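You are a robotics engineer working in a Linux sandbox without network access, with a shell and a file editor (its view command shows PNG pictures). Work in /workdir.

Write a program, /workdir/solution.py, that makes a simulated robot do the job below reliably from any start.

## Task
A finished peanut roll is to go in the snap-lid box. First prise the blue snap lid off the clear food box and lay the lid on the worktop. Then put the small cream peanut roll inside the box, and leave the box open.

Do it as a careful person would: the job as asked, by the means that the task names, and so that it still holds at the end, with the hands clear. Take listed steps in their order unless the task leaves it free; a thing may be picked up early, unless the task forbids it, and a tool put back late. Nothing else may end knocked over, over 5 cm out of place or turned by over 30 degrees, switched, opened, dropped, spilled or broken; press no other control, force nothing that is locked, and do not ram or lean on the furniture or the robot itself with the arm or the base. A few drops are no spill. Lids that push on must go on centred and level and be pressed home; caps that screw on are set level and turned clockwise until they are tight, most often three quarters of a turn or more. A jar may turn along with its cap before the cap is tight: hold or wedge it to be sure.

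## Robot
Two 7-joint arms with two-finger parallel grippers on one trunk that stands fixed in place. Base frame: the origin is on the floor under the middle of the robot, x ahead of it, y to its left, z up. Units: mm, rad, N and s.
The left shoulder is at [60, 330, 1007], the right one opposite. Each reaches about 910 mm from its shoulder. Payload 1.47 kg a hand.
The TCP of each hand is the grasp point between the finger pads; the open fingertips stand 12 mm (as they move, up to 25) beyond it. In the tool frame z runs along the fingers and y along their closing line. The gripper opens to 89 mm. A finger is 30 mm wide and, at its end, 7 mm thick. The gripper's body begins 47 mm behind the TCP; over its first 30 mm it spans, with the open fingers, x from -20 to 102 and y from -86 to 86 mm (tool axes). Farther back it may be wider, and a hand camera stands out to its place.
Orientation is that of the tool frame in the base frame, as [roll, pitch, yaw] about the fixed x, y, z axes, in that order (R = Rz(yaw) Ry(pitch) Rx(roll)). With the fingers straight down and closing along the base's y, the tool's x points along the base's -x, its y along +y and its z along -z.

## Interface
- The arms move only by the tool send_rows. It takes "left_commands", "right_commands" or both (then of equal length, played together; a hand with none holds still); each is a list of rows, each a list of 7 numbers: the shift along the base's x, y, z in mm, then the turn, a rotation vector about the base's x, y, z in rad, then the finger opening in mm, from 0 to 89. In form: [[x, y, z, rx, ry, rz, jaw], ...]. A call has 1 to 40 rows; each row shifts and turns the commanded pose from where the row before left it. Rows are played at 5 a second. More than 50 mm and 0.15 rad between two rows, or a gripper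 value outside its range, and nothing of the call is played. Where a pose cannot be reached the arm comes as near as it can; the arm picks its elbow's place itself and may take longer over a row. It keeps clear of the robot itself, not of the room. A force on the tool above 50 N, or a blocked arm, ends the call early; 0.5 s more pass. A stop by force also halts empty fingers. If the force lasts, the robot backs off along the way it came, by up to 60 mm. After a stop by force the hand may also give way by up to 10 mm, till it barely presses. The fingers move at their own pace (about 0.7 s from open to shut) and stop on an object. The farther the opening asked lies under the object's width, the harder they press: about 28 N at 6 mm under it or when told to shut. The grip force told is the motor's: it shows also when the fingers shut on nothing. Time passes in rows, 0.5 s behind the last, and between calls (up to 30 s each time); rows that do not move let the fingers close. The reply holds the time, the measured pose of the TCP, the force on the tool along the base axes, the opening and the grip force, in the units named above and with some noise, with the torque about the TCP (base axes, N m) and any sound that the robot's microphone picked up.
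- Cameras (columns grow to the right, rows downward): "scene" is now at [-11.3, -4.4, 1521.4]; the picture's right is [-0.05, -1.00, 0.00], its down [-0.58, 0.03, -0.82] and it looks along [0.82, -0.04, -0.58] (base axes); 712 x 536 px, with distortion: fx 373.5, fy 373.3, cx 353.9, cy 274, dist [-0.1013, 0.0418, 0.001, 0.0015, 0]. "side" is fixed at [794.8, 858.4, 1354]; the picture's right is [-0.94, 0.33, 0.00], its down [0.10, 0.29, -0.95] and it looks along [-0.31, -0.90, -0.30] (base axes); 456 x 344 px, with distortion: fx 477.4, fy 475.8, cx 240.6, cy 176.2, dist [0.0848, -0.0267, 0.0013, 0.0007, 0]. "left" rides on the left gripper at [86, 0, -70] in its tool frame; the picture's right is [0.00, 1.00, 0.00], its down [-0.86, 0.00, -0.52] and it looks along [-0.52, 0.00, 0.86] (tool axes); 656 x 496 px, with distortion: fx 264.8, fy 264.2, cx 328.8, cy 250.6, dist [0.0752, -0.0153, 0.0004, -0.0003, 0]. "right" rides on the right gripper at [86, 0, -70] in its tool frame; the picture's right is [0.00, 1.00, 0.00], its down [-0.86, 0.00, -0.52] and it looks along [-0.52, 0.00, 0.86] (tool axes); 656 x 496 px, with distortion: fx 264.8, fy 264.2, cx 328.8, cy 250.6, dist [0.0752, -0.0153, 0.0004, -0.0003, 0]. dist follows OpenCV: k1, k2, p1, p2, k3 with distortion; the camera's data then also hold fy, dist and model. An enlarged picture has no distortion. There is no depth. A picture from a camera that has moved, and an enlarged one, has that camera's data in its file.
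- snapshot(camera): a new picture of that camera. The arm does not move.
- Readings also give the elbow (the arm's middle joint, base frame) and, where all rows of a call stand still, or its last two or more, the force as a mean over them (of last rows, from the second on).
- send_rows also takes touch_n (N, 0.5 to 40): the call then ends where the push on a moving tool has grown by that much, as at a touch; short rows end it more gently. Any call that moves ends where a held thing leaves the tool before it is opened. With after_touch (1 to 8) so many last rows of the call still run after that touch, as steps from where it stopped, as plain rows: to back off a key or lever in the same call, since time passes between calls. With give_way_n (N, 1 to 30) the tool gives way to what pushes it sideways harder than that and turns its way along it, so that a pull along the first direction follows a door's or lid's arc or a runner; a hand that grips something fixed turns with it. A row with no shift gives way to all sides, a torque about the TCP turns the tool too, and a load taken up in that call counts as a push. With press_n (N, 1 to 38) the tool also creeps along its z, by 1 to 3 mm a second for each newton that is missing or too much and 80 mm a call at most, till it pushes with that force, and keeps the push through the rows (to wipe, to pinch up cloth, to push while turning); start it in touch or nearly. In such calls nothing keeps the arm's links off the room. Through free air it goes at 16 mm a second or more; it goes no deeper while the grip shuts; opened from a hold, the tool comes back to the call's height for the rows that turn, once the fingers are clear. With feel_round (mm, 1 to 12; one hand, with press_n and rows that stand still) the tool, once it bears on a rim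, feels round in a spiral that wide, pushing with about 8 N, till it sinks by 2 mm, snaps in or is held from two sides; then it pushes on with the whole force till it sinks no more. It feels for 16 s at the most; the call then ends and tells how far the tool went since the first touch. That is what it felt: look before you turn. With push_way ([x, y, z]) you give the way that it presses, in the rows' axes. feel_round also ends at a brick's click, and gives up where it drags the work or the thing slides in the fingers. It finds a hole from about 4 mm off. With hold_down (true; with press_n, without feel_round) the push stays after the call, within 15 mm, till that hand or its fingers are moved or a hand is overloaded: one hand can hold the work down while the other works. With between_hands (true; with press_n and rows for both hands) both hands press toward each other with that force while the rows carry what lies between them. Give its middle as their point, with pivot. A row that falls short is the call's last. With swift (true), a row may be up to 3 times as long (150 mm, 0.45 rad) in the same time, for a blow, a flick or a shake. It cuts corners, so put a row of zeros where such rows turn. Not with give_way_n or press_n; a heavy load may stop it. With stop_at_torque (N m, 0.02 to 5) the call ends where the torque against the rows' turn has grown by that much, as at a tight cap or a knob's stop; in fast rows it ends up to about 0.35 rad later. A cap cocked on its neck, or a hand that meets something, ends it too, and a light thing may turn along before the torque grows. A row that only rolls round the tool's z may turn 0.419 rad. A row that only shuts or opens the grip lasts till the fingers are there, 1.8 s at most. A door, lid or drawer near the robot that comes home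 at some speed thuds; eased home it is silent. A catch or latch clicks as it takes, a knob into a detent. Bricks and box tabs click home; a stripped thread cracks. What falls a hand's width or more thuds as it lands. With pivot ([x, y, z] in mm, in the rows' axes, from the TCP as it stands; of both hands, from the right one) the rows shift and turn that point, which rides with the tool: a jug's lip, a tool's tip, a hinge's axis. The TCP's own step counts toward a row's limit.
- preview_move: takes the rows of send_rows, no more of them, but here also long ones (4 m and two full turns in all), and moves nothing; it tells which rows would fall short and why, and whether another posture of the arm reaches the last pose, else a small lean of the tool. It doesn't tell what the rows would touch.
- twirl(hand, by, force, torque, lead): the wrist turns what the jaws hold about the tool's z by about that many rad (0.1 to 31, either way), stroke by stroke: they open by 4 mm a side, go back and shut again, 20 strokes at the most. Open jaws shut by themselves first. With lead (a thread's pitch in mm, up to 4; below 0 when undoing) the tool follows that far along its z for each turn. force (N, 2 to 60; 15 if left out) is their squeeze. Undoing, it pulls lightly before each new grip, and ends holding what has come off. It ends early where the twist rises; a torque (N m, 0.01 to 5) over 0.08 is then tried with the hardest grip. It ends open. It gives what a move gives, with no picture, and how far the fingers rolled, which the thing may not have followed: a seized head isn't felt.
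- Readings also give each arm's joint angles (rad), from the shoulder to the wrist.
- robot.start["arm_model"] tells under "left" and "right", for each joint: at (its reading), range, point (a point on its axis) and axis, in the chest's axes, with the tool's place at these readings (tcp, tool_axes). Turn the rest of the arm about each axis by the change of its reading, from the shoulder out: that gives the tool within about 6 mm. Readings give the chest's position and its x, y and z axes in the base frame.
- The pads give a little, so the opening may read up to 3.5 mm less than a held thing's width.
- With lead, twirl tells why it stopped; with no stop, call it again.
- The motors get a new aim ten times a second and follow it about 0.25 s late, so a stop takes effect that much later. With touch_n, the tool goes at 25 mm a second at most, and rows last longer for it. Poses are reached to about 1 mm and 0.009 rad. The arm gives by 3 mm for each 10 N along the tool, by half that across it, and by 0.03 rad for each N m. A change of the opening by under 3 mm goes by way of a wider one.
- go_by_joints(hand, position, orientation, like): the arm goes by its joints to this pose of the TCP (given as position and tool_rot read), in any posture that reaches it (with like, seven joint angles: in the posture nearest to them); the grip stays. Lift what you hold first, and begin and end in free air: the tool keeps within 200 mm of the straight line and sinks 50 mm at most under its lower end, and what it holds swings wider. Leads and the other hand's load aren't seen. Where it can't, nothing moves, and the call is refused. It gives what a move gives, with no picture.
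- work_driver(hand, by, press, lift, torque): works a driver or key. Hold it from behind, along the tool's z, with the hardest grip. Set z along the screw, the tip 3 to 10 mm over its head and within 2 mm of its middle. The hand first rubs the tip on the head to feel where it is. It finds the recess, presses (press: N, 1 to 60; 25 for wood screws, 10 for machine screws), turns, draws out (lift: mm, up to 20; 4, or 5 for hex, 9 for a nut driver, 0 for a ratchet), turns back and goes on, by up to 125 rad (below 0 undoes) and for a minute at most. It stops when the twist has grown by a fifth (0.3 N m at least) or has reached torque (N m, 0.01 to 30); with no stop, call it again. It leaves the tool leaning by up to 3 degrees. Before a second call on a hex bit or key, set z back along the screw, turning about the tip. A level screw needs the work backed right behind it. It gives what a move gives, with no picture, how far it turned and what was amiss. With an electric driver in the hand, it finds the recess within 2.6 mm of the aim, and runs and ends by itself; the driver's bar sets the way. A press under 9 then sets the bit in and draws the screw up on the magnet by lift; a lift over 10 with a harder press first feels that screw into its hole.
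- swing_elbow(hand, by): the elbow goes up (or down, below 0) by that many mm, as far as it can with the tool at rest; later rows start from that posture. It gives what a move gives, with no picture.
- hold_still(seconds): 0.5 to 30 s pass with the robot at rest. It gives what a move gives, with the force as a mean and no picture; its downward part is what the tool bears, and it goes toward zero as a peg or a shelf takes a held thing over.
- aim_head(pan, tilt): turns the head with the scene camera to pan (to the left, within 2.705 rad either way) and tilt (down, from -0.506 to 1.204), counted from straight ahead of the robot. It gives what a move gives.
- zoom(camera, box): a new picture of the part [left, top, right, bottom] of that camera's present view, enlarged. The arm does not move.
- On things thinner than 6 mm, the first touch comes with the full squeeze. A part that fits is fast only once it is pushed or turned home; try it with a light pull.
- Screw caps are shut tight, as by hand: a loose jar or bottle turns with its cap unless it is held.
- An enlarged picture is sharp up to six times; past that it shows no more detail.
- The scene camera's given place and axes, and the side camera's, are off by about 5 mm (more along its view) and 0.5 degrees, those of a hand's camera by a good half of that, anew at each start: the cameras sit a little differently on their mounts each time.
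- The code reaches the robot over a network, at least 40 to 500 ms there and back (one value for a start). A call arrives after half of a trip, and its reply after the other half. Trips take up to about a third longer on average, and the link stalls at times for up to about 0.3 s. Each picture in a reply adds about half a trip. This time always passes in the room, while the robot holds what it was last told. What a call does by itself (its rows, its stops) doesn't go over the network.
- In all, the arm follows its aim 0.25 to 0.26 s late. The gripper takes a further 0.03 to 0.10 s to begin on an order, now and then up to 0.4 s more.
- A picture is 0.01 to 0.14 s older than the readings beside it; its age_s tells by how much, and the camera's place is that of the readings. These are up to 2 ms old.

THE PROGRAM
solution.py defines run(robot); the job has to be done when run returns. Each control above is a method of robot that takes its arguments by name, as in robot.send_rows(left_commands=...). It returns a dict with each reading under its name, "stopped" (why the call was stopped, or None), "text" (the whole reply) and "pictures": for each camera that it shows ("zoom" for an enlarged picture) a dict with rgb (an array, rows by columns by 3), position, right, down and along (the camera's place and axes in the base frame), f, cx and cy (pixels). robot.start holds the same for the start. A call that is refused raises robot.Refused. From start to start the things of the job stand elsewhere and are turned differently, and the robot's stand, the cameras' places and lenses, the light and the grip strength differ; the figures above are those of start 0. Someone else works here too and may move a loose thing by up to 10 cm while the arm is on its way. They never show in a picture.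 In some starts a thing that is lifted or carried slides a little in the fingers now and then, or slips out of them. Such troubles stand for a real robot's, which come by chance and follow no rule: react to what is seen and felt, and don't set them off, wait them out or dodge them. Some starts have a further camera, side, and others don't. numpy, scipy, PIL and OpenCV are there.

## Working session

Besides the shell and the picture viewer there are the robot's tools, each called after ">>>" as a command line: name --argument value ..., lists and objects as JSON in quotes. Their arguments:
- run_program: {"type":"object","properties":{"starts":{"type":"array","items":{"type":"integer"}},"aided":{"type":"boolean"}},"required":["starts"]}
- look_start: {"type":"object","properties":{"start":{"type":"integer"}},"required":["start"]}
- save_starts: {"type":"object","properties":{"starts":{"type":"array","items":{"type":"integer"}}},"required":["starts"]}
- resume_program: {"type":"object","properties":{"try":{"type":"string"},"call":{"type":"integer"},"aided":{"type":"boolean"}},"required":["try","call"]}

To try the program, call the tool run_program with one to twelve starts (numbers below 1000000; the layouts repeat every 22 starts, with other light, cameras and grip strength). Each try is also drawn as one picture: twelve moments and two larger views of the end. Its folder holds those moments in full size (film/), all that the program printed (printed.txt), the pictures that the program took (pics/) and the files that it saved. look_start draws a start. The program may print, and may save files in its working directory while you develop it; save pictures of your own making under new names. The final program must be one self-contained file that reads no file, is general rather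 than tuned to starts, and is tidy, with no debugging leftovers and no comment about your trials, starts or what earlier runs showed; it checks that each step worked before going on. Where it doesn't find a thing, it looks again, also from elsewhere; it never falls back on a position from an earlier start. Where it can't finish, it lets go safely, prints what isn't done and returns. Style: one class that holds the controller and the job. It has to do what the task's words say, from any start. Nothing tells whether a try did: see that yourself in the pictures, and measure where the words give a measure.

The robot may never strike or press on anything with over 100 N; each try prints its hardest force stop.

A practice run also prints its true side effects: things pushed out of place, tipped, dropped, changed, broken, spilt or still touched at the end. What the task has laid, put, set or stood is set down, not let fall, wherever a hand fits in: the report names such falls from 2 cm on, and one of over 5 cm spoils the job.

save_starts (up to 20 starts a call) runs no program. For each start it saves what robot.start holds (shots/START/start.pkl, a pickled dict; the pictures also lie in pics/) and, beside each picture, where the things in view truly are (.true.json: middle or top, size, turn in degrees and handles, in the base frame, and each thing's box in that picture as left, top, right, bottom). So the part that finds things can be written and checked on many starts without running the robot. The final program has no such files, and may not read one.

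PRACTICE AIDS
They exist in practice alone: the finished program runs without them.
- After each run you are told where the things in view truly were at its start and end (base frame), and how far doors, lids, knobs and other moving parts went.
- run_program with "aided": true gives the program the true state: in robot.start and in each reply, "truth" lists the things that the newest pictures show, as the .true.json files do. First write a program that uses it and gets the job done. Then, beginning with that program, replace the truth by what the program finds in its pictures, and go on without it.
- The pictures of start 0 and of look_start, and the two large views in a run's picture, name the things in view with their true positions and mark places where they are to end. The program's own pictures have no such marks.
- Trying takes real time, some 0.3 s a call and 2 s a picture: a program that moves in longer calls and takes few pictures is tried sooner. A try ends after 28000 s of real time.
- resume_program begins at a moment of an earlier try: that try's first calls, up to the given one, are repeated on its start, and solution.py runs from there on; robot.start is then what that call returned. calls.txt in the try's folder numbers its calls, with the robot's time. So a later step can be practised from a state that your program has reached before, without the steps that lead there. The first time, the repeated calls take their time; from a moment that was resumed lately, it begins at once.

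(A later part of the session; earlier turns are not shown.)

```bash
cd /workdir; sed -n 1,560p dev/src.py
```

```text
"""Prise the snap lid off the food box, lay it on the worktop and put the peanut roll in the box.

One hand holds the box while the other hooks its shut fingers under the lid's skirt and lifts
until the lid pops. The lid is wider than a gripper opens, so both hands carry it between them.
The roll is fragile and is gripped with about one newton. Lengths are in mm, forces in N.
"""
import itertools
import math
import re

import cv2
import numpy as np
from scipy.optimize import least_squares
from scipy.spatial.transform import Rotation

HANDS = ('left', 'right')
SIDE = {'left': 1, 'right': -1}
UP = np.array([0.0, 0.0, 1.0])
OPEN = 89.0

# Outlines are (half length, half width, corner radius); heights count from the worktop.
BOX_RIM, BOX_FOOT, BOX_HEIGHT = (81, 45, 23), (72, 36, 18), 61
BOX_FLOOR = 4
BOX_WALL = 40                                   # half width just under the lid's skirt
LID_SKIRT, LID_TOP, LID_HEIGHT = (85, 49, 26), (80, 44, 21), 17
TAB_DROP, TAB_HALF_WIDTH = 9, 25                # the tabs at the lid's ends, on which it stands
SKIRT_ON_BOX, SKIRT_ON_WORKTOP = 52, 9.5        # height of the skirt's lower edge
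ROLL_LENGTH, ROLL_WIDTH, ROLL_HEIGHT = 37, 12, 9
ROLL_SLANT = 22.5                               # from one of the roll's slanting ends to the other

# Ways to grip the roll: the angle of the finger pads to its axis, and how unwelcome that is.
# Pads that meet it askew turn it till they lie on its sides or on its slanting ends.
GRIPS = ((0, 0), (47, 35), (135, 45), (72, 60), (90, 90))
# Openings that are asked in turn, each with the grip force that shows a hold there.
FAINT, FIRM = 0.35, 1.7
PINCHES = ([(opening, FIRM) for opening in (34, 32, 30, 28, 26, 24)]
           + [(opening, FAINT) for opening in (21.4, 20.7, 20)]
           + [(opening, FIRM) for opening in (18, 16, 13.5)]
           + [(opening, FAINT) for opening in (10.6, 10.1, 9.4, 8.7, 8)])

# Points of the shut fingers in the tool frame: the edge that prises and the edge that carries.
HOOK = np.array([15.0, 0.0, 24.0])
HEEL = np.array([-15.0, 0.0, 24.0])

# Arm postures (joint angles) and the arm's build.
POSTURE_ABOVE = [0.4, -0.2, -0.1, 2.0, 0.1, 1.0, 1.7]
POSTURE_HOLD = [0.8, 0.5, -0.2, 2.6, 0.6, -1.1, 0.1]
POSTURE_PRISE = [0.5, 0.4, -0.2, 1.8, 1.5, 1.2, -2.1]
ARM_LENGTH, WRIST_BACK, WRIST_OFFSET = 635, 247, 76

# The part of the room that is searched, and two rounds of poses from which the hands look at it:
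# x, y, azimuth and tilt for the left hand, mirrored for the right.
AREA_LOW, AREA_HIGH = np.array([340, -500]), np.array([900, 500])
ROUNDS = (((500, 300, 115, 10), (560, 230, 90, 20), (520, 120, 65, -5)),
          ((600, 130, 105, -5), (640, 260, 70, 10), (560, 350, 90, 15)))


def turn(axis, degrees):
    return Rotation.from_euler(axis, degrees, degrees=True).as_matrix()


def wrap(degrees, period=360):
    return (degrees + period / 2) % period - period / 2


def place(pose, point):
    """A point given in the frame of a thing at pose (x, y, yaw), in base coordinates."""
    return turn('z', pose[2]) @ np.array(point, float) + [pose[0], pose[1], 0]


def outline(shape, height):
    """Points round a rounded rectangle, and the directions of their outward normals."""
    length, width, radius = shape
    corners = np.array([(1, 1), (-1, 1), (-1, -1), (1, -1)]) * (length - radius, width - radius)
    centres, angles = [], []
    for k in range(4):
        count = (5, 11)[k % 2]
        centres += list(np.linspace(corners[k - 1], corners[k], count)) + [corners[k]] * 5
        angles += [90 * k] * count + list(90 * k + np.arange(15, 90, 15))
    angles = np.radians(angles)
    points = np.array(centres) + radius * np.column_stack([np.cos(angles), np.sin(angles)])
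    return np.column_stack([points, np.full(len(points), float(height))]), angles


def outside(points, pose, shape):
    """How far points lie outside a rounded rectangle at pose, seen from above (inside: below 0)."""
    length, width, radius = shape
    local = (np.asarray(points)[..., :2] - pose[:2]) @ turn('z', pose[2])[:2, :2]
    beyond = np.abs(local) - (length - radius, width - radius)
    return (np.linalg.norm(np.maximum(beyond, 0), axis=-1)
            + np.minimum(beyond.max(axis=-1), 0) - radius)


def narrowest(points):
    """The pose (x, y, yaw), length and width of the narrowest rectangle round points."""
    yaw = min(range(-90, 90), key=lambda angle: np.ptp(points @ turn('z', angle)[:2, 1]))
    axes = turn('z', yaw)[:2, :2]
    local = points @ axes
    return np.append(axes @ (local.min(axis=0) + local.max(axis=0)) / 2, yaw), *np.ptp(local, axis=0)


def tip_reach(opening):
    """How far the fingertips stand beyond the TCP."""
    return math.sqrt(52 ** 2 - (opening / 2 - 10) ** 2) - 27


def hand_parts(opening):
    """The gripper as convex clouds of points in the tool frame: fingers first, the camera last."""
    tip, half = tip_reach(opening), opening / 2
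    knuckle = min(52 + half, 87)
    finger = [[(15, y, z) for y in (half, half + 7) for z in (tip, tip - 42)],
              [(9, y, z) for y in (half + 7, half + 15) for z in (tip - 10, tip - 44)],
              [(19, half + 3, tip - 39), (19, half + 17, tip - 39), (10, knuckle, tip - 62),
               (10, knuckle, tip - 76), (19, 6, -55), (19, 40, -80)]]
    parts = [[(x * flip, y * side, z) for x, y, z in part for flip in (1, -1)]
             for part in finger for side in (1, -1)]
    body = [(x * flip, y, z) for x, y, z in ((22, 46, -47), (38, 53, -75), (38, 50, -150))
            for flip in (1, -1)]
    camera = [(x, 17, z) for x, z in ((73, -77), (97, -63), (110, -85), (38, -130), (38, -110))]
    block = [(x, 18, z) for x in (-30, -62) for z in (-79, -119)]
    parts += [[(x, y * side, z) for x, y, z in part for side in (1, -1)]
              for part in (body, block, camera)]
    share = np.linspace(0, 1, 6)[:, None, None]
    clouds = []
    for corners in map(np.array, parts):
        a, b = np.triu_indices(len(corners), 1)
        clouds.append((corners[a] * share + corners[b] * (1 - share)).reshape(-1, 3))
    return clouds


def pointing_down(azimuth, tilt=0, side_tilt=0):
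    """Tool axes with the fingers down and the camera standing out toward azimuth.

    tilt swings the fingertips toward the camera's side, side_tilt along the closing line.
    """
    return turn('z', azimuth) @ turn('y', -tilt) @ turn('x', 180 + side_tilt)


def project(view, points):
    """Pixel columns and rows of points, and which of them lie ahead of the camera."""
    local = (points - view['position']) @ np.array([view['right'], view['down'], view['along']]).T
    depth = np.maximum(local[..., 2], 1e-3)
    x, y = local[..., 0] / depth, local[..., 1] / depth
    r = np.minimum(x * x + y * y, 3.5)
    k1, k2, p1, p2, k3 = view.get('dist', np.zeros(5))
    gain = 1 + k1 * r + k2 * r ** 2 + k3 * r ** 3
    u = x * gain + 2 * p1 * x * y + p2 * (r + 2 * x * x)
    v = y * gain + p1 * (r + 2 * y * y) + 2 * p2 * x * y
    return (view['cx'] + view['f'] * u, view['cy'] + view.get('fy', view['f']) * v,
            (local[..., 2] > 5) & (r < 3.5))


def sample(view, image, points):
    """The image's values at a 2-D array of points, and which of them the camera really sees."""
    u, v, ahead = project(view, points)
    u, v = (np.where(ahead, c, -9).astype(np.float32) for c in (u, v))
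    seen = cv2.remap(view['clear'], u, v, cv2.INTER_NEAREST) > 0
    return cv2.remap(image, u, v, cv2.INTER_LINEAR), seen


def level_grid(low, high, cell, height):
    x, y = np.meshgrid(np.arange(low[0], high[0], cell), np.arange(low[1], high[1], cell),
                       indexing='ij')
    return np.dstack([x, y, np.full(x.shape, float(height))])


def disc(diameter):
    size = int(diameter) // 2 * 2 + 1
    return cv2.getStructuringElement(cv2.MORPH_ELLIPSE, (size, size))


class RollBoxer:
    """The controller and the job. A step that cannot be finished raises RuntimeError."""

    def __init__(self, robot):
        self.robot = robot
        self.reading = robot.start
        self.aim = {hand: self.pose(hand) for hand in HANDS}
        self.jaw = dict.fromkeys(HANDS, OPEN)
        self.travel_height = min(self.aim[hand][0][2] for hand in HANDS) - 15
        self.shoulder = {hand: np.add(robot.start['arm_model'][hand]['point'][0],
                                      robot.start['chest position']) for hand in HANDS}
        self.mount = {hand: np.zeros(6) for hand in HANDS}    # shift and turn of each hand camera
        self.top = None                 # the worktop's height
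        self.free = None                # map of the bare worktop
        self.box = None                 # (x, y, yaw)
        self.lid = None                 # (x, y, yaw, height of the skirt's lower edge)
        self.roll = None                # (x, y, yaw)
        self.latched = True             # whether the lid is snapped onto the box
        self.roll_was_taken = False
        self.carrying = ()              # the hands that bear something
        self.to_do = ['take the lid off and lay it on the worktop', 'put the roll in the box']

    # ---------------------------------------------------------------- seeing

    def look(self, camera, at=None, half=45):
        """A new view; with at, an enlarged one of what lies within half of that point."""
        view = self.prepare(self.robot.snapshot(camera=camera)['pictures'][camera], camera)
        if at is None:
            return view
        u, v, _ = project(view, np.asarray(at))
        rows, columns = view['clear'].shape
        wide = min(half * view['f'] / np.linalg.norm(at - view['position']), columns / 3) * 4 / 3
        u, v = np.clip(u, wide, columns - wide), np.clip(v, wide * 0.75, rows - wide * 0.75)
        box = [int(c) for c in (u - wide, v - wide * 0.75, u + wide, v + wide * 0.75)]
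        return self.prepare(self.robot.zoom(camera=camera, box=box)['pictures']['zoom'], camera)

    def prepare(self, picture, camera):
        """A picture as a view: with its camera's true place, and a mask of what no gripper hides."""
        view = dict(picture, rgb=picture['rgb'].astype(np.float32), camera=camera)
        if camera in HANDS:
            view['tool'] = self.pose(camera)[1]
            self.remount(view)
        hidden = np.zeros(view['rgb'].shape[:2], np.uint8)
        for hand in HANDS:
            position, axes = self.pose(hand)
            parts = hand_parts(min(self.reading[hand + '_gripper_width'], OPEN))
            for part in parts[:-1] if hand == camera else parts:
                u, v, ahead = project(view, part @ axes.T + position)
                if ahead.sum() > 2:
                    pixels = np.column_stack([u, v])[ahead].astype(np.int32)
                    cv2.fillConvexPoly(hidden, cv2.convexHull(pixels), 1)
        hidden[[0, -1]] = hidden[:, [0, -1]] = 1
        view['clear'] = 1 - cv2.dilate(hidden, disc(7))
        grey = np.log(view['rgb'].mean(axis=2) + 10)
        view['grain'] = np.clip(cv2.GaussianBlur(grey, (0, 0), 1.0)
                                - cv2.GaussianBlur(grey, (0, 0), 4.0), -0.15, 0.15)
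        return view

    def remount(self, view):
        """Correct a hand camera's given place and axes by what is known of its mount."""
        shift, twist = self.mount[view['camera']].reshape(2, 3) @ view['tool'].T
        view['position'] = view['position'] + shift
        for axis in ('right', 'down', 'along'):
            view[axis] = Rotation.from_rotvec(twist).apply(np.array(view[axis], float))

    @staticmethod
    def agreement(views, grid, window):
        """Best local correlation of one camera's views on a level grid: high on a surface there."""
        def mean(image):
            return cv2.blur(image, (window, window))

        flat = [(view['camera'], *sample(view, view['grain'], grid)) for view in views]
        best = np.zeros(grid.shape[:2], np.float32)
        for (one, a, seen_a), (other, b, seen_b) in itertools.combinations(flat, 2):
            if one == other:
                seen = mean((seen_a & seen_b).astype(np.float32)) > 0.99
                power = (mean(a * a) + 1e-4) * (mean(b * b) + 1e-4)
                best = np.maximum(best, seen * mean(a * b) / np.sqrt(power))
        return best

    def calibrate(self, views):
        """Find the worktop's height and the cameras' mounts, so that all views of its pattern meet."""
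        top = max(self.travel_height + np.arange(-450, -120, 5), key=lambda height: (
            self.agreement(views, level_grid(AREA_LOW, AREA_HIGH, 4, height), 7) ** 4).sum())
        grid = level_grid(AREA_LOW, AREA_HIGH, 1, top)
        flat = [sample(view, view['grain'], grid) for view in views]
        patch, reach = 20, 36
        owners, spots = [], []
        for i, j in itertools.combinations(range(len(views)), 2):
            seen = flat[i][1] & flat[j][1]
            for r, c in itertools.product(*[range(reach, size - reach, 30) for size in seen.shape]):
                around = np.s_[r - reach:r + reach + 1, c - reach:c + reach + 1]
                if seen[around].all():
                    pattern = flat[i][0][r - patch:r + patch + 1, c - patch:c + patch + 1]
                    _, likeness, _, (dc, dr) = cv2.minMaxLoc(
                        cv2.matchTemplate(flat[j][0][around], pattern, cv2.TM_CCOEFF_NORMED))
                    if likeness > 0.7:
                        owners.append((i, j))
                        spots.append((grid[r, c], grid[r + dr + patch - reach, c + dc + patch - reach]))
        if len(spots) < 60:
            return
        eyes, tools, hands = (np.array(values)[np.array(owners)] for values in zip(
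            *[(view['position'], view['tool'], HANDS.index(view['camera'])) for view in views]))
        rays = np.array(spots) - eyes
        usual = np.tile([4, 4, 4, 0.006, 0.006, 0.006], 2)

        def misfit(unknown):
            mounts = (unknown[1:] * usual).reshape(2, 2, 3)[hands] @ tools.swapaxes(-1, -2)
            eye, ray = eyes + mounts[:, :, 0], rays + np.cross(mounts[:, :, 1], rays)
            hit = eye + ray * (top + unknown[0] - eye[..., 2:]) / ray[..., 2:]
            return np.concatenate([(hit[:, 0, :2] - hit[:, 1, :2]).ravel(), unknown[1:]])

        found = least_squares(misfit, np.zeros(13), loss='cauchy').x
        self.top = top + found[0]
        self.mount = dict(zip(HANDS, (found[1:] * usual).reshape(2, 6)))
        for view in views:
            self.remount(view)

    def map_worktop(self, views):
        """Map where the bare worktop shows, in cells of 2 mm."""
        agreed = self.agreement(views, level_grid(AREA_LOW, AREA_HIGH, 2, self.top), 11) > 0.6
        bare = cv2.morphologyEx(agreed.astype(np.uint8), cv2.MORPH_OPEN, disc(15))
        self.free = cv2.morphologyEx(bare, cv2.MORPH_CLOSE, disc(9))

    def is_free(self, points):
        """Which points lie over the bare worktop."""
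        cells = np.round((points[..., :2] - AREA_LOW) / 2).astype(int)
        inside = np.clip(cells, 0, np.array(self.free.shape) - 1)
        return (self.free[inside[..., 0], inside[..., 1]] > 0) & (cells == inside).all(axis=-1)

    def front_edge(self):
        """The x at which the worktop begins."""
        share = self.free.mean(axis=1)
        return AREA_LOW[0] + 2 * np.argmax(share > share.max() / 2)

    def contrast(self, views, key, rings, poses, band):
        """For each pose (x, y, yaw, height), the step in a feature across the thing's silhouette."""
        points = np.array([ring[0] for ring in rings])
        yaw = np.radians(poses[:, 2])[:, None]
        normal = np.exp(1j * (rings[0][1] + yaw))
        flat = ((points[..., 0] + 1j * points[..., 1]) * np.exp(1j * yaw)[:, None]
                + (poses[:, 0] + 1j * poses[:, 1])[:, None, None])
        heights = self.top + points[..., 2] + poses[:, 3, None, None]
        level = heights.mean()
        total, count = 0, 0
        for view in views:
            x, y, z = view['position']
            cast = (flat - complex(x, y)) * (z - level) / (z - heights) + complex(x, y)
            outermost = (cast * normal.conj()[:, None]).real.argmax(axis=1)
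            edge = np.take_along_axis(cast, outermost[:, None], axis=1)[:, 0]
            (inner, seen_inner), (outer, seen_outer) = (
                sample(view, view[key], np.dstack([p.real, p.imag, np.full(p.shape, level)]))
                for p in (edge - band * normal, edge + band * normal))
            seen = seen_inner & seen_outer
            total = total + ((inner - outer) * seen).sum(axis=1)
            count = count + seen.sum(axis=1)
        return total / (count + 10)

    def fit(self, views, key, rings, guess, spread, heights):
        """The pose near guess (x, y) whose silhouette fits best, and how well (0 to 1)."""
        shifts = np.arange(-spread, spread + 1, 8)
        poses = np.array(list(itertools.product(guess[0] + shifts, guess[1] + shifts,
                                                range(-90, 90, 10), heights)), float)
        scores = np.concatenate([self.contrast(views, key, rings, part, 7)
                                 for part in np.array_split(poses, len(poses) // 4000 + 1)])
        pose = poses[scores.argmax()]
        steps = np.array(list(itertools.product(*[(-1, 0, 1)] * 3,
                                                (-2, 0, 2) if len(heights) > 1 else (0,))))
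        for size, band in ((4, 5), (2, 3), (1, 2), (0.5, 1.5)):
            for _ in range(4):
                poses = pose + size * steps
                pose = poses[self.contrast(views, key, rings, poses, band).argmax()]
        pose[2] = wrap(pose[2], 180)
        return pose, self.contrast(views, key, rings, pose[None], 4)[0]

    def find_lid(self, views, heights):
        """The lid's pose (x, y, yaw, height) from its blue silhouette, or None."""
        grid = level_grid(AREA_LOW, AREA_HIGH, 4, self.top + np.mean(heights) + 12)
        votes = np.zeros(grid.shape[:2], np.uint8)
        for view in views:
            blue = view['rgb'] @ np.array([-0.5, -0.5, 1], np.float32)
            vivid = (blue > 0.25 * view['rgb'][..., 2]) & (blue > 20)
            full = np.percentile(blue[vivid], 70) if vivid.sum() > 300 else 255
            view['blue'] = np.clip((blue / full - 0.3) / 0.3, 0, 1).astype(np.float32)
            values, seen = sample(view, view['blue'], grid)
            votes |= seen & (values > 0.9)
        votes = cv2.morphologyEx(votes, cv2.MORPH_OPEN, disc(5))
        _, _, stats, centres = cv2.connectedComponentsWithStats(cv2.dilate(votes, disc(21)))
        skirt = outline(LID_SKIRT, 0)
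        skirt[0][np.abs(skirt[0][:, 1]) < TAB_HALF_WIDTH, 2] = -TAB_DROP
        rings = [skirt, outline(LID_SKIRT, 11), outline(LID_TOP, LID_HEIGHT)]
        fits = [self.fit(views, 'blue', rings, AREA_LOW + 4 * centre[::-1], 48, heights)
                for centre, area in zip(centres[1:], stats[1:, cv2.CC_STAT_AREA]) if area > 1000]
        pose, quality = max(fits, key=lambda found: found[1], default=(None, 0))
        return pose if quality > 0.45 else None

    def find_box(self, views, spreads):
        """The open box's pose (x, y, yaw) near its last one, or None: it veils the dark specks."""
        if self.box is None:
            return None
        centre = place(self.box, (0, 0, self.top))
        around = level_grid(self.box[:2] - 170, self.box[:2] + 170, 4, self.top)
        for view in views:
            size = 9 * view['f'] / np.linalg.norm(centre - view['position'])
            darkest = cv2.morphologyEx(view['rgb'].min(axis=2), cv2.MORPH_OPEN, disc(size))
            values, seen = sample(view, darkest, around)
            seen &= self.is_free(around)
            ratio = darkest / (np.median(values[seen]) + 1 if seen.any() else 255)
            view['veil'] = np.clip((ratio - 1.05) / 0.35, 0, 1).astype(np.float32)
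        rings = [outline(BOX_RIM, BOX_HEIGHT - 4), outline(BOX_RIM, BOX_HEIGHT - 1)]
        for spread in spreads:
            pose, quality = self.fit(views, 'veil', rings, self.box, spread, (0,))
            if quality > 0.45:
                break
        return pose[:3] if quality > 0.3 else None

    def pale_spots(self, views):
        """Places on the worktop where two views show something pale and narrow, likeliest first."""
        grid = level_grid(AREA_LOW, AREA_HIGH, 1, self.top + ROLL_HEIGHT / 2)
        free = self.is_free(grid)
        layers = []
        for view in views:
            colours, seen = sample(view, view['rgb'], grid)
            ground = colours[seen & free]
            tone = colours / (ground.mean(axis=0) + 1 if len(ground) else 255)
            layers.append(seen * (tone[..., 1] - 3 * np.maximum(tone[..., 2] - 1.05 * tone[..., 1], 0)))
        pale = cv2.morphologyEx(np.sort(layers, axis=0)[-2].astype(np.float32), cv2.MORPH_OPEN, disc(5))
        score = cv2.GaussianBlur(cv2.morphologyEx(pale, cv2.MORPH_TOPHAT, np.ones((21, 21))), (0, 0), 4)
        score *= np.minimum(cv2.blur(free.astype(np.float32), (91, 91)) / 0.4, 1)
        spots = []
        while len(spots) < 6 and score.max() > 0.4:
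            spots.append(grid[np.unravel_index(score.argmax(), score.shape)])
            score[np.linalg.norm(grid - spots[-1], axis=2) < 30] = 0
        return spots

    def measure_roll(self, view, centre, half):
        """The roll's pose (x, y, yaw) in an enlarged view round centre, or None."""
        cell = 0.4
        grid = level_grid(centre[:2] - half, centre[:2] + half, cell, centre[2])
        colours, seen = sample(view, cv2.GaussianBlur(view['rgb'], (0, 0), 1.0), grid)
        edge = self.front_edge()
        ground = colours[seen & (grid[..., 0] > edge + 5) & (colours[..., 2] < 1.3 * colours[..., 0])]
        if len(ground) < 1000:
            return None
        red, green, blue = np.moveaxis(colours / (np.median(ground, axis=0) + 1), 2, 0)
        best, found = 0, None
        for layer, level in itertools.product((green, green - 5 * np.maximum(blue - 0.95 * green, 0)),
                                              np.arange(1.15, 3.5, 0.1)):
            bright = (seen & (layer > level)).astype(np.uint8)
            for contour in cv2.findContours(cv2.morphologyEx(bright, cv2.MORPH_OPEN, disc(3)),
                                            cv2.RETR_LIST, cv2.CHAIN_APPROX_SIMPLE)[0]:
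                hull = cv2.convexHull(contour)
                area = cv2.contourArea(hull)
                if not 190 < area * cell ** 2 < 560 or cv2.contourArea(contour) < 0.8 * area:
                    continue
                pose, length, width = narrowest(grid[hull[:, 0, 1], hull[:, 0, 0], :2])
                if abs(length - ROLL_LENGTH) > 8 or abs(width - ROLL_WIDTH - 1) > 5 or pose[0] < edge:
                    continue
                mask = cv2.fillConvexPoly(np.zeros_like(bright), hull, 1)
                body, ring = mask > 0, cv2.dilate(mask, disc(6 / cell)) > mask
                contrast = np.median(green[body]) / np.percentile(green[ring], 50)
                body &= colours.max(axis=2) <= max(245, np.percentile(colours.max(axis=2)[body], 20))
                tint = np.median(2 * green[body] / (red[body] + blue[body]))
                quality = contrast * cv2.contourArea(contour) / area
                if contrast > 1.35 and tint > 1.02 and quality > best:
                    best, found = quality, pose
        return found

    def look_for_roll(self, hand, spot, half=45):
        """The roll's pose, if an enlarged view from this hand shows it within half of spot."""
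        centre = np.array([spot[0], spot[1], self.floor(spot) + ROLL_HEIGHT / 2])
        return self.measure_roll(self.look(hand, centre, half), centre, half)

    def inspect(self, spot, half, back):
        """Take a hand high over a spot, that far back from it, and look there for the roll."""
        hand, other = HANDS if spot[1] > 0 else HANDS[::-1]
        self.make_way(other)
        self.jaw[hand] = OPEN
        eye = np.array([np.clip(spot[0] - back, 400, 640), np.clip(spot[1] - SIDE[hand] * 35, -330, 330),
                        self.travel_height])
        self.swivel(hand, eye, pointing_down(SIDE[hand] * 90, 15))
        return self.look_for_roll(hand, spot, half)

    def find_roll(self, views, back):
        """The roll's pose on the worktop, in the box or on the lid, or None."""
        places = [(spot, 45) for spot in self.pale_spots(views)]
        if self.roll_was_taken:
            places = [(self.box, 85), *places[:3], (self.lid, 85), *places[3:]]
        for spot, half in places:
            roll = self.inspect(spot, half, back)
            if roll is not None:
                return roll
        return None

    def survey(self, stations):
        """Look from above with both hand cameras, and map the worktop; returns the views."""
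        self.jaw = dict.fromkeys(HANDS, OPEN)
        views = []
        for x, y, azimuth, tilt in stations:
            goals = {hand: (np.array([x, SIDE[hand] * y, self.travel_height]),
                            pointing_down(SIDE[hand] * azimuth, tilt)) for hand in HANDS}
            for hand in HANDS:
                if abs(self.wrist_roll(hand, *goals[hand]) - self.wrist_roll(hand, *self.aim[hand])) > 120:
                    self.make_way(hand)
            self.move(goals, rest=1)
            views += [self.look(hand) for hand in HANDS]
        if self.top is None:
            self.calibrate(views)
        if self.top is not None:
            self.map_worktop(views)
        return views

    def take_stock(self, roll_too):
        """Find the lid and the box, and the roll if asked; where one isn't seen, look from elsewhere."""
        missing, self.roll = 'worktop', None
        for stations, back in zip(ROUNDS, (30, 110)):
            views = self.survey(stations)
            if self.top is None:
                continue
            lid = self.find_lid(views, (SKIRT_ON_WORKTOP, SKIRT_ON_BOX))
            if lid is None:
                missing = 'lid'
                continue
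            self.lid = lid
            box = lid[:3].copy() if self.lid_on_box() else self.find_box(views, (8, 120))
            if box is None:
                missing = 'box'
                continue
            self.box, missing = box, None
            if roll_too:
                self.roll = self.find_roll(views, back)
            if self.roll is not None or not roll_too:
                break
        if missing:
            raise RuntimeError(f'cannot see the {missing}')

    def lid_on_box(self):
        return self.lid[3] > SKIRT_ON_BOX - 15

    # ---------------------------------------------------------------- moving

    def pose(self, hand):
        return (np.array(self.reading[hand + '_position'], float),
                Rotation.from_euler('xyz', self.reading[hand + '_tool_rot']).as_matrix())

    def move(self, goals, step=40, rest=0, **options):
        """Move hands straight to {hand: (position, axes)}; returns why it stopped, or None."""
        goals = {hand: (np.array(position, float), axes) for hand, (position, axes) in goals.items()}
        ways = {hand: np.concatenate([position - self.aim[hand][0],
                                      Rotation.from_matrix(axes @ self.aim[hand][1].T).as_rotvec()])
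                for hand, (position, axes) in goals.items()}
        count = max(max(np.linalg.norm(way[:3]) / step, np.linalg.norm(way[3:]) / 0.12)
                    for way in ways.values())
        count = min(max(math.ceil(count), 1), 40 - rest)
        rows = {hand + '_commands': [[*map(float, way / count), float(self.jaw[hand])]] * count
                + [[0.0] * 6 + [float(self.jaw[hand])]] * rest for hand, way in ways.items()}
        self.reading = self.robot.send_rows(**rows, **options)
        for sound in re.findall('pop|snap', ' '.join(re.findall('heard:.*', self.reading['text']))):
            self.latched = sound == 'snap'
        stopped = self.reading['stopped']
        for hand, (position, axes) in goals.items():
            true_position, true_axes = self.pose(hand)
            if Rotation.from_matrix(true_axes @ axes.T).magnitude() > 0.04:
                axes = true_axes
            lack = np.linalg.norm(true_position - position)
            if stopped or lack > 4 or 'press_n' in options:
                position = true_position
            if not stopped and lack > 12 and 'press_n' not in options:
                stopped = f'the {hand} hand fell short'
            self.aim[hand] = (position, axes)
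        return stopped

    def shift(self, ways, **options):
        """Shift hands by {hand: way} without turning them."""
        return self.move({hand: (self.aim[hand][0] + way, self.aim[hand][1])
                          for hand, way in ways.items()}, **options)

    def settle(self, goals):
        """Take out what the hands lack of their goals."""
        for _ in range(3):
            lack = {hand: goal[0] - self.pose(hand)[0] for hand, goal in goals.items()}
            if max(np.linalg.norm(way) for way in lack.values()) < 1.5:
                return
            self.shift({hand: 0.7 * way for hand, way in lack.items()}, rest=1)

    def grip(self, hand, opening):
        """Set the fingers; returns their width and force."""
        self.jaw[hand] = opening
        self.shift({hand: np.zeros(3)}, rest=3)
```

```bash
cd /workdir; sed -n '561,$p' dev/src.py
```

```text
        return self.reading[hand + '_gripper_width'], self.reading[hand + '_finger_force']

    def swing(self, hand, position, axes, posture):
        """Go by the joints to a pose in free air (or just above it), in the given posture."""
        for goal in (np.array(position, float) + UP * up for up in (0, 15, 30, 45)):
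            try:
                self.reading = self.robot.go_by_joints(
                    hand=hand, position=goal.tolist(), like=posture,
                    orientation=Rotation.from_matrix(axes).as_euler('xyz').tolist())
            except self.robot.Refused:
                continue
            self.aim[hand] = self.pose(hand) if self.reading['stopped'] else (goal, axes)
            if not self.reading['stopped']:
                return
        raise RuntimeError(f'the {hand} arm finds no way')

    def wrist_roll(self, hand, position, axes):
        """Where the camera stands out, in degrees from straight away from the shoulder."""
        x, y, _ = position - self.shoulder[hand]
        return wrap(math.degrees(math.atan2(axes[1, 0], axes[0, 0]) - math.atan2(y, x)))

    def swivel(self, hand, position, axes, step=40):
        """Move a hand that points down, turning it the way round that its wrist allows."""
        start, start_axes = self.aim[hand]
        angle = self.wrist_roll(hand, position, axes) - self.wrist_roll(hand, start, start_axes)
        halfway = ((start + position) / 2, turn('z', angle / 2) @ start_axes)
        return (abs(angle) > 120 and self.move({hand: halfway}, step)
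                or self.move({hand: (position, axes)}, step, rest=1))

    def rise(self, *hands, height=150):
        """Lift hands straight up till their TCPs are at least that high over the worktop."""
        self.shift({hand: UP * max(self.top + height - self.aim[hand][0][2], 0) for hand in hands})

    def stand_by(self, hand):
        """Take a hand to its own side, high up, with its camera outward."""
        self.swing(hand, [470, SIDE[hand] * 290, self.travel_height],
                   pointing_down(SIDE[hand] * 90), POSTURE_ABOVE)

    def make_way(self, hand):
        """Take a hand that points down to its own side, high up."""
        self.swivel(hand, np.array([470, SIDE[hand] * 330, self.travel_height]),
                    pointing_down(SIDE[hand] * 90))

    def reaches(self, hand, position, axes):
        """Whether the wrist lies within the arm's length at this pose of the TCP."""
        way = position - WRIST_BACK * axes[:, 2] - self.shoulder[hand]
        along = way @ axes[:, 2]
        across = np.linalg.norm(way - along * axes[:, 2]) - WRIST_OFFSET
        return math.hypot(along, across) < ARM_LENGTH

    # ---------------------------------------------------------------- prising the lid

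    def approach_lid(self, hands, goals_at, doubt=0):
        """Go to the poses that goals_at gives for the lid, and follow the lid till it stays put.

        A shift that is smaller than doubt counts as none.
        """
        for _ in range(4):
            self.move(goals_at(self.lid), rest=1)
            lid = self.find_lid([self.look(hand) for hand in hands], (self.lid[3],))
            if lid is None:
                return False
            moved = np.linalg.norm(lid[:2] - self.lid[:2]) + abs(wrap(lid[2] - self.lid[2], 180))
            if moved >= doubt:
                self.lid = lid
            if moved < max(6, doubt):
                return True
        return False

    def hold_box(self, hand):
        """Grip the box's near end from the front, under the lid's skirt."""
        def grasp(lid, back=0, up=0):
            overhangs = place(lid, (-145, 0, 0))[0] < self.front_edge() - 12
            pitch, distance = (17, 57) if overhangs else (27, 63)
            return {hand: (place(lid, (-distance - back, 0, self.top + 23 + up)),
                           pointing_down(lid[2], 90 - pitch))}

        self.jaw[hand] = OPEN
        self.swing(hand, *grasp(self.lid, 110, 130)[hand], POSTURE_HOLD)
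        if not self.approach_lid([hand], lambda lid: grasp(lid, 75, 80)):
            return False
        if self.move(grasp(self.lid, 65), step=10, touch_n=4):
            return False
        if not self.approach_lid([hand], lambda lid: grasp(lid, 65), doubt=13):
            return False
        self.move(grasp(self.lid, 45))
        self.settle(grasp(self.lid, 45))
        if self.shift({hand: turn('z', self.lid[2])[:, 0] * 45}, step=5, touch_n=4):
            return False
        width, force = self.grip(hand, 0)
        return abs(width - 2 * BOX_WALL) < 7 and force > 8

    def back_off(self, hand):
        """Draw a hand that lies low back from the box, opening it if it holds, and lift it."""
        if self.reading[hand + '_gripper_width'] > 10:
            self.grip(hand, OPEN)
        self.shift({hand: -70 * self.aim[hand][1][:, 2] * [1, 1, 0] + 10 * UP}, step=15)
        self.rise(hand)

    def prise(self, hand):
        """Hook the shut fingers under the skirt of the held box's lid, and lift it loose.

        It is loose when it pops or, as that isn't always heard, when the hook is well past its seat.
        """
        def hook(lid, gap, height):
            axes = pointing_down(lid[2] - SIDE[hand] * 90, 65)
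            return {hand: (place(lid, (-20, SIDE[hand] * gap, self.top + height)) - axes @ HOOK, axes)}

        def hook_height():
            position, axes = self.pose(hand)
            return (position + axes @ HOOK)[2] - self.top

        self.jaw[hand] = 0
        self.swing(hand, *hook(self.lid, 130, 160)[hand], POSTURE_PRISE)
        self.grip(hand, 0)
        if not self.approach_lid([hand], lambda lid: hook(lid, 75, 100)):
            return
        outward = turn('z', self.lid[2])[:, 1] * SIDE[hand]
        under = hook(self.lid, BOX_WALL + 22, SKIRT_ON_BOX - 11)
        if not self.move(under, step=10, touch_n=4):
            self.settle(under)
            if self.shift({hand: -21 * outward}, step=3, touch_n=2):
                self.shift({hand: 1.5 * outward})
            for _ in range(30):
                stopped = self.shift({hand: 0.8 * UP})
                self.latched = self.latched and hook_height() < SKIRT_ON_BOX + 3
                if stopped or not self.latched:
                    break
        self.shift({hand: 30 * outward}, step=5)
        self.rise(hand)

    def loosen_lid(self):
        """Hold the box with one hand and prise the lid with the other."""
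        self.lid[3] = SKIRT_ON_BOX
        holder, priser = HANDS if self.lid[1] > 100 else HANDS[::-1]
        self.move({hand: ([470, SIDE[hand] * 290, self.travel_height], self.aim[hand][1])
                   for hand in HANDS})
        if self.hold_box(holder):
            self.prise(priser)
            self.stand_by(priser)
        self.back_off(holder)
        self.stand_by(holder)

    # ---------------------------------------------------------------- laying the lid down

    def beside_lid(self, lid, gap=0, up=0):
        """Poses of both hands with their shut fingers that far from the lid's long sides."""
        goals = {}
        for hand in HANDS:
            axes = turn('z', lid[2]) @ turn('y', -20) @ pointing_down(SIDE[hand] * 90, -10)
            point = (0, SIDE[hand] * (LID_SKIRT[1] + gap), self.top + lid[3] + 7 + up)
            goals[hand] = (place(lid, point) - axes @ HEEL, axes)
        return goals

    def lid_spot(self):
        """The best pose for the lid: on bare worktop, clear of box and roll, in reach of both hands."""
        under_lid = level_grid((-100, -65), (101, 66), 10, 0).reshape(-1, 3)
        under_hands = level_grid((-60, -190), (41, 191), 20, 0).reshape(-1, 3)
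        across = turn('z', self.box[2])
        choices = []
        for dx, dy, side in itertools.product(range(-120, 161, 10), range(180, 421, 10), (1, -1)):
            spot = np.array([*place(self.box, (dx, side * dy, 0))[:2], self.box[2], SKIRT_ON_WORKTOP])
            centre = place(spot, (0, 0, 0))
            cover = self.is_free(under_lid @ across.T + centre).mean()
            if cover < 0.9 or centre[0] - 105 < self.front_edge():
                continue
            points = under_hands @ across.T + centre
            room = self.is_free(points) | (outside(points, self.box, BOX_RIM) < 40)
            cost = abs(dy - 235) * 0.3 + abs(dx) * 0.3 + 1500 * (1 - cover) + 400 * (1 - room.mean())
            if self.roll is not None:
                gap = min(outside(self.roll, spot, LID_SKIRT), outside(self.roll, spot, (10, 80, 5)))
                way = np.linspace(self.roll[:2], self.box[:2], 20)
                cost += 6 * max(70 - gap, 0) + 25 * (outside(way, spot, LID_SKIRT).min() < 20)
                if gap < 40:
                    continue
            choices.append((cost, spot))
        for _, spot in sorted(choices, key=lambda choice: choice[0]):
            if all(self.reaches(hand, *goal) for up in (0, 70)
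                   for hand, goal in self.beside_lid(spot, 15, up).items()):
                return spot
        raise RuntimeError('there is no room for the lid')

    def bear(self, way, **options):
        """Shift both hands while they press what lies between them."""
        pivot = (self.pose('left')[0] - self.pose('right')[0]) / 2
        return self.shift(dict.fromkeys(HANDS, np.asarray(way, float)), press_n=6, between_hands=True,
                          pivot=[float(c) for c in pivot], **options)

    def heels(self):
        """The middle of the two carrying edges, and the distance between them."""
        left, right = (position + axes @ HEEL for position, axes in map(self.pose, HANDS))
        return (left + right) / 2, np.linalg.norm(left - right)

    def lid_is_held(self):
        return abs(self.heels()[1] - 2 * LID_SKIRT[1]) < 9

    def bear_along(self, *legs):
        """Carry the lid along these ways in turn; returns whether it got there between the hands."""
        return all(not self.bear(leg, step=12) and self.lid_is_held() for leg in legs)

    def lower_lid(self):
        """Lower the lid, if it is held, till something takes its weight."""
        drop = self.heels()[0][2] - (self.top + SKIRT_ON_WORKTOP + 7)
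        if self.lid_is_held() and not self.bear(-UP * (drop - 10), step=8, touch_n=4):
            self.bear(-UP * 16, step=2, touch_n=2)

    def release_lid(self):
        """Draw the hands away from the lid's sides, and lift them."""
        across = (self.aim['left'][0] - self.aim['right'][0]) * [1, 1, 0]
        self.shift({hand: SIDE[hand] * 14 * across / np.linalg.norm(across) + UP for hand in HANDS},
                   step=4)
        self.carrying = ()
        self.rise(*HANDS)

    def carry_lid(self):
        """Take the loose lid between both hands and set it down on the worktop.

        The fingers rise as they close on it, as the least push from above snaps it on again.
        """
        self.jaw = dict.fromkeys(HANDS, 0)
        on_box = self.lid_on_box()
        self.move(self.beside_lid(self.lid, 40, 130))
        if not self.approach_lid(HANDS, lambda lid: self.beside_lid(lid, 22, 40)):
            return self.rise(*HANDS)
        if on_box:
            self.box = self.lid[:3].copy()
        way = np.append(self.lid_spot()[:2] - self.lid[:2], 0)
        if self.move(self.beside_lid(self.lid, 14, -3.5), step=8, touch_n=3):
            return self.rise(*HANDS)
        self.settle(self.beside_lid(self.lid, 14, -3.5))
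        across = turn('z', self.lid[2])[:, 1]
        self.shift({hand: -SIDE[hand] * 20 * across + 4 * UP for hand in HANDS}, step=2, touch_n=2)
        taken_at = self.heels()[0][2]
        self.bear(2 * UP, step=0.4)
        if self.lid_is_held() and not self.latched:
            self.carrying = HANDS
            lift = UP * (SKIRT_ON_BOX + 22 - self.lid[3])
            aside = across * np.sign(way @ across) * 110 * on_box
            arrived = self.bear_along(lift) and not self.latched and self.bear_along(aside, way - aside)
            self.lower_lid()
            if arrived and on_box and abs(self.heels()[0][2] - taken_at) < 6:    # the box came along
                self.latched = True
                self.bear_along(lift, -way)
                self.lower_lid()
        return self.release_lid()

    def take_lid_off(self):
        for _ in range(10):
            self.take_stock(roll_too=not self.latched)
            if self.lid[3] < SKIRT_ON_WORKTOP + 8:
                return
            if self.latched:
                self.loosen_lid()
            else:
                self.carry_lid()
        raise RuntimeError('the lid does not come loose' if self.latched else 'the lid cannot be carried')

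    # ---------------------------------------------------------------- putting the roll in

    def clearance(self, points):
        """The least distance of points from the open box's walls and from the laid lid."""
        height = points[:, 2] - self.top
        share = np.clip(height / BOX_HEIGHT, 0, 1)
        from_rim = outside(points, self.box, BOX_RIM)
        within = -(from_rim + 5) * share - (outside(points, self.box, BOX_FOOT) + 2) * (1 - share)
        from_box = np.max([from_rim, within, height - BOX_HEIGHT], axis=0)
        from_lid = np.maximum(outside(points, self.lid, LID_SKIRT), height - self.lid[3] - LID_HEIGHT)
        return min(from_box.min(), from_lid.min())

    def floor(self, point):
        """The height of what a thing at this point would lie on: the box, the lid or the worktop."""
        if outside(point, self.lid, LID_SKIRT) < 0:
            return self.top + self.lid[3] + LID_HEIGHT - 4
        if outside(point, self.box, BOX_FOOT) < 0:
            return self.top + BOX_FLOOR
        return self.top

    def grasp_pose(self, roll, angle, tilt, side_tilt, opening):
        """The pose with the fingertips down round the roll, the camera at angle to its axis."""
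        axes = pointing_down(roll[2] + angle, tilt, side_tilt)
        position = place(roll, (0, 0, 0)) - axes @ (-tilt / 4, 0, tip_reach(opening) - ROLL_HEIGHT / 2)
        position[2] = self.floor(roll) - (np.vstack(hand_parts(opening)[:2]) @ axes[2]).min()
        return position, axes

    def choose_grasp(self, roll):
        """The best (cost, hand, the roll's span between the fingers, angles for grasp_pose)."""
        delivers = {hand: self.box_pose(hand, ROLL_WIDTH) is not None for hand in HANDS}
        choices = []
        for (angle, dislike), flip in itertools.product(GRIPS, (0, 180)):
            span = math.hypot(*(turn('z', angle)[1, :2] * (ROLL_LENGTH, ROLL_WIDTH)))
            cloud = np.vstack(hand_parts(span + 16))
            side_tilts = (0,) if angle else (0, 6, -6, 12, -12)
            for tilt, side_tilt in itertools.product(range(-24, 25, 8), side_tilts):
                angles = angle + flip, tilt, side_tilt
                position, axes = self.grasp_pose(roll, *angles, span + 16)
                points = cloud @ axes.T + position
                known = (self.is_free(points) | (points[:, 0] < self.front_edge() + 40)
                         | (outside(points, self.box, BOX_RIM) < 40)
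                         | (outside(points, self.lid, LID_SKIRT) < 30))
                cost = (dislike + abs(tilt) + 2 * abs(side_tilt)
                        + 15 * max(9 - self.clearance(points), 0) + 200 * (1 - known.mean()))
                for hand in HANDS:
                    wrist = self.wrist_roll(hand, position, axes)
                    if abs(wrist) < 145 and all(self.reaches(hand, position + UP * up, axes)
                                                for up in (0, 85)):
                        awkward = 0.03 * abs(wrist - SIDE[hand] * 60) - 0.02 * SIDE[hand] * roll[1]
                        choices.append((cost + awkward + 70 * (not delivers[hand]), hand, span, angles))
        return min(choices, default=None)

    def feels(self, hand, force=FAINT):
        """Whether the fingers bear on something with that force; a faint one shows only at times."""
        for _ in range(5 if force == FAINT else 0):
            if self.reading[hand + '_finger_force'] < force:
                self.reading = self.robot.hold_still(seconds=0.5)
        return self.reading[hand + '_finger_force'] >= force

    def pinch(self, hand, span):
        """Shut the fingers, a little closer each time, till they bear lightly on the roll."""
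        for opening, force in PINCHES:
            for _ in range(3 if opening < span else 0):
                self.grip(hand, opening + 4)
                self.grip(hand, opening)
                halted = self.reading['stopped']
                if self.feels(hand, force):
                    return True
                if not halted:
                    break
        return False

    def carry_roll(self, hand, position, axes=None):
        """Move the hand that holds the roll; returns whether it got there and still holds it."""
        for _ in range(3):
            stopped = self.swivel(hand, position, self.aim[hand][1] if axes is None else axes, step=15)
            if not self.feels(hand):
                return False
            if not stopped:
                return True
        return False

    def pick_roll(self):
        """Take the roll up; returns the hand that holds it, or None."""
        choice = self.choose_grasp(self.roll)
        if choice is None:
            raise RuntimeError('the roll is out of reach')
        _, hand, span, angles = choice
        self.make_way(HANDS[1 - HANDS.index(hand)])
        self.jaw[hand] = opening = span + 16
        position, axes = self.grasp_pose(self.roll, *angles, opening)
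        self.swivel(hand, position + UP * 170, axes)
        for up in (80, 45):
            if self.move({hand: (position + UP * up, axes)}, step=10, rest=1, touch_n=4):
                return None
            roll = self.look_for_roll(hand, self.roll)
            if roll is not None:
                if np.linalg.norm(roll[:2] - self.roll[:2]) > 12:
                    return None
                roll[2] = self.roll[2] + wrap(roll[2] - self.roll[2], 180)
                self.roll = roll
                position, axes = self.grasp_pose(roll, *angles, opening)
        if roll is None and self.look_for_roll(hand, self.roll, 30) is None:
            return None
        self.move({hand: (position + UP * 16, axes)}, step=10)
        self.settle({hand: (position + UP * 16, axes)})
        touched = self.shift({hand: -20 * UP}, step=1.5, touch_n=2)
        if self.pose(hand)[0][2] > position[2] + 4.5:
            return None
        sinks = 8 * abs(math.sin(math.radians(angles[2])))
        self.jaw[hand] = span + 6
        grows = tip_reach(ROLL_SLANT) - tip_reach(opening)
        self.shift({hand: UP * ((1.2 if touched else 0) + grows - sinks)})
        if self.pinch(hand, span):
            self.carrying, self.roll_was_taken = (hand,), True
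            low = self.aim[hand][0]
            if self.carry_roll(hand, low + 15 * UP):
                return hand
            self.lower_roll(hand, -UP, self.aim[hand][0][2] - low[2])
        self.grip(hand, opening)
        return None

    def lower_roll(self, hand, way, distance, slack=25):
        """Lower the roll that far along way, let it go and draw back; returns whether it did.

        Where it touches more than slack too early, it stays in the fingers.
        """
        start = self.aim[hand][0]
        if distance < 15 or not self.shift({hand: way * (distance - 12)}, step=8, touch_n=3):
            if self.shift({hand: way * min(distance, 12)}, step=1.5, touch_n=2):
                self.shift({hand: -2.5 * way})
        if (self.aim[hand][0] - start) @ way > distance - slack:
            self.grip(hand, self.jaw[hand] + 9)
            self.carrying = ()
        self.move({hand: (start, self.aim[hand][1])}, step=10)
        return not self.carrying

    def box_pose(self, hand, width):
        """The best pose of a hand with its fingertips just over the box's floor, or None."""
        tip = np.array([0, 0, tip_reach(width)])
        roll = [tip + (x, 0, -3) for x in (-ROLL_LENGTH / 2 - 3, ROLL_LENGTH / 2 + 3)]
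        cloud = np.vstack(hand_parts(width + 8) + roll)
        choices = []
        for angle, tilt, side_tilt, crossing in itertools.product(
                (90, -90), range(-21, 22, 7), range(-12, 13, 6), (30, 45, 60)):
            axes = pointing_down(self.box[2] + angle, tilt, side_tilt)
            position = place(self.box, (0, 0, 0)) + axes[:, 2] * crossing - axes @ tip
            position[2] = self.top + BOX_FLOOR + 1 - (cloud @ axes[2]).min()
            wrist = self.wrist_roll(hand, position, axes)
            if abs(wrist) < 150 and all(self.reaches(hand, position - back * axes[:, 2], axes)
                                        for back in (0, 85)):
                room = self.clearance(cloud @ axes.T + position)
                swivel = abs(wrist - self.wrist_roll(hand, *self.aim[hand]))
                cost = abs(tilt) + 1.5 * abs(side_tilt) - 4 * min(room, 12) + 0.05 * swivel
                if room > 5:
                    choices.append((cost, position, axes))
        return min(choices, key=lambda choice: choice[0])[1:] if choices else None

    def put_in_box(self, hand):
        """Carry the roll low to the box, lift it over the rim and set it down inside."""
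        position, axes = self.aim[hand]
        cloud = np.vstack(hand_parts(self.jaw[hand])) @ axes.T + position
        way = place(self.box, (0, 0, position[2])) - position
        share = 0
        while share < 0.9 and self.clearance(cloud + (share + 0.05) * way) > 18 and all(
                self.reaches(hand, position + (share + 0.05) * way + UP * up, axes) for up in (0, 70)):
            share += 0.05
        for leg in (share * way, UP * (self.top + BOX_HEIGHT + 18 - cloud[:, 2].min())):
            if not self.carry_roll(hand, self.aim[hand][0] + leg):
                return False
        for _ in range(4):
            goal = self.box_pose(hand, self.jaw[hand])
            if goal is None:
                return False
            position, axes = goal
            depth = (BOX_HEIGHT + 14) / -axes[2, 2]
            above = position - depth * axes[:, 2]
            if not self.carry_roll(hand, above, axes):
                return False
            box = self.find_box([self.look(camera) for camera in HANDS], (8,))
            if box is None:
                return False
            change = box - self.box
            if np.linalg.norm(change[:2]) < 6 and abs(wrap(change[2], 180)) < 6:
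                self.settle({hand: (above + np.append(change[:2] / 2, 0), axes)})
                return self.lower_roll(hand, axes[:, 2], depth)
            self.box = box
        return False

    def set_roll_aside(self, hand):
        """Set the roll down on bare worktop, where it is better placed for a new grip."""
        position, axes = self.aim[hand]
        cloud = np.vstack(hand_parts(self.jaw[hand] + 9)) @ axes.T
        low = self.top + 1.5 - cloud[:, 2].min()
        patch = level_grid((-35, -35), (36, 36), 10, 0).reshape(-1, 3)
        spots = [spot for spot in level_grid(AREA_LOW, AREA_HIGH, 15, low).reshape(-1, 3)
                 if self.is_free(spot + patch).all() and outside(spot, self.box, BOX_RIM) > 85
                 and outside(spot, self.lid, LID_SKIRT) > 50 and self.reaches(hand, spot, axes)
                 and spot[0] > self.front_edge() + 50]
        middle = place(self.box, (-50, 0, low))
        spots.sort(key=lambda spot: np.linalg.norm(spot - position) + 1.5 * np.linalg.norm(spot - middle))
        spots.append(np.append(self.roll[:2], low))
        while spots:
            spot, position = spots[0], self.aim[hand][0]
            level = np.append(spot[:2], position[2])
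            if min(self.clearance(cloud + point) for point in np.linspace(position, level, 30)) < 4:
                level[2] = max(level[2], low + BOX_HEIGHT + 12)
                self.move({hand: (np.append(position[:2], level[2]), axes)}, step=15)
            self.move({hand: (level, axes)}, step=15)
            if self.lower_roll(hand, -UP, self.aim[hand][0][2] - low):
                return
            spots = [other for other in spots if np.linalg.norm(other - spot) > 100]
        raise RuntimeError('there is no room to set the roll down')

    def roll_in_box(self):
        return self.roll is not None and outside(self.roll, self.box, BOX_FOOT) < 0

    def box_roll(self):
        for _ in range(8):
            if self.roll is None:
                raise RuntimeError('cannot see the roll')
            hand = self.pick_roll()
            set_down = hand and self.jaw[hand] < ROLL_SLANT and self.put_in_box(hand)
            if hand and not set_down:
                self.set_roll_aside(hand)
            self.rise(*HANDS, height=200)
            self.take_stock(roll_too=True)
            if self.roll_in_box():
                if not set_down:
                    print('The roll slipped from the fingers into the box; it was not set down.')
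                return
        raise RuntimeError('the roll does not stay in the fingers')

    # ---------------------------------------------------------------- the job

    def let_go(self):
        """Set down whatever is carried, open the hands and lift them clear."""
        try:
            if self.carrying == HANDS:
                self.lower_lid()
                self.release_lid()
            elif self.carrying:
                height = self.pose(self.carrying[0])[0][2] - self.top
                self.lower_roll(self.carrying[0], -UP, height, slack=math.inf)
            if self.top is not None:
                for hand in HANDS:
                    if self.aim[hand][1][2, 2] > -0.6 and self.aim[hand][0][2] < self.top + 70:
                        self.back_off(hand)
                self.rise(*HANDS, height=self.travel_height - self.top)
        except self.robot.Refused as refusal:
            print(f'The hands could not be drawn back ({refusal}).')

    def run(self):
        try:
            self.move({hand: ([400, SIDE[hand] * 240, self.travel_height], self.aim[hand][1])
                       for hand in HANDS})
            for hand in HANDS:
                self.stand_by(hand)
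            for step in (self.take_lid_off, self.box_roll):
                step()
                self.to_do.pop(0)
        except (RuntimeError, self.robot.Refused) as trouble:
            print(f'Not done: {", ".join(self.to_do)} ({trouble}).')
            self.let_go()
        else:
            print('Done: the lid lies on the worktop and the roll is in the open box.')


def run(robot):
    RollBoxer(robot).run()
```

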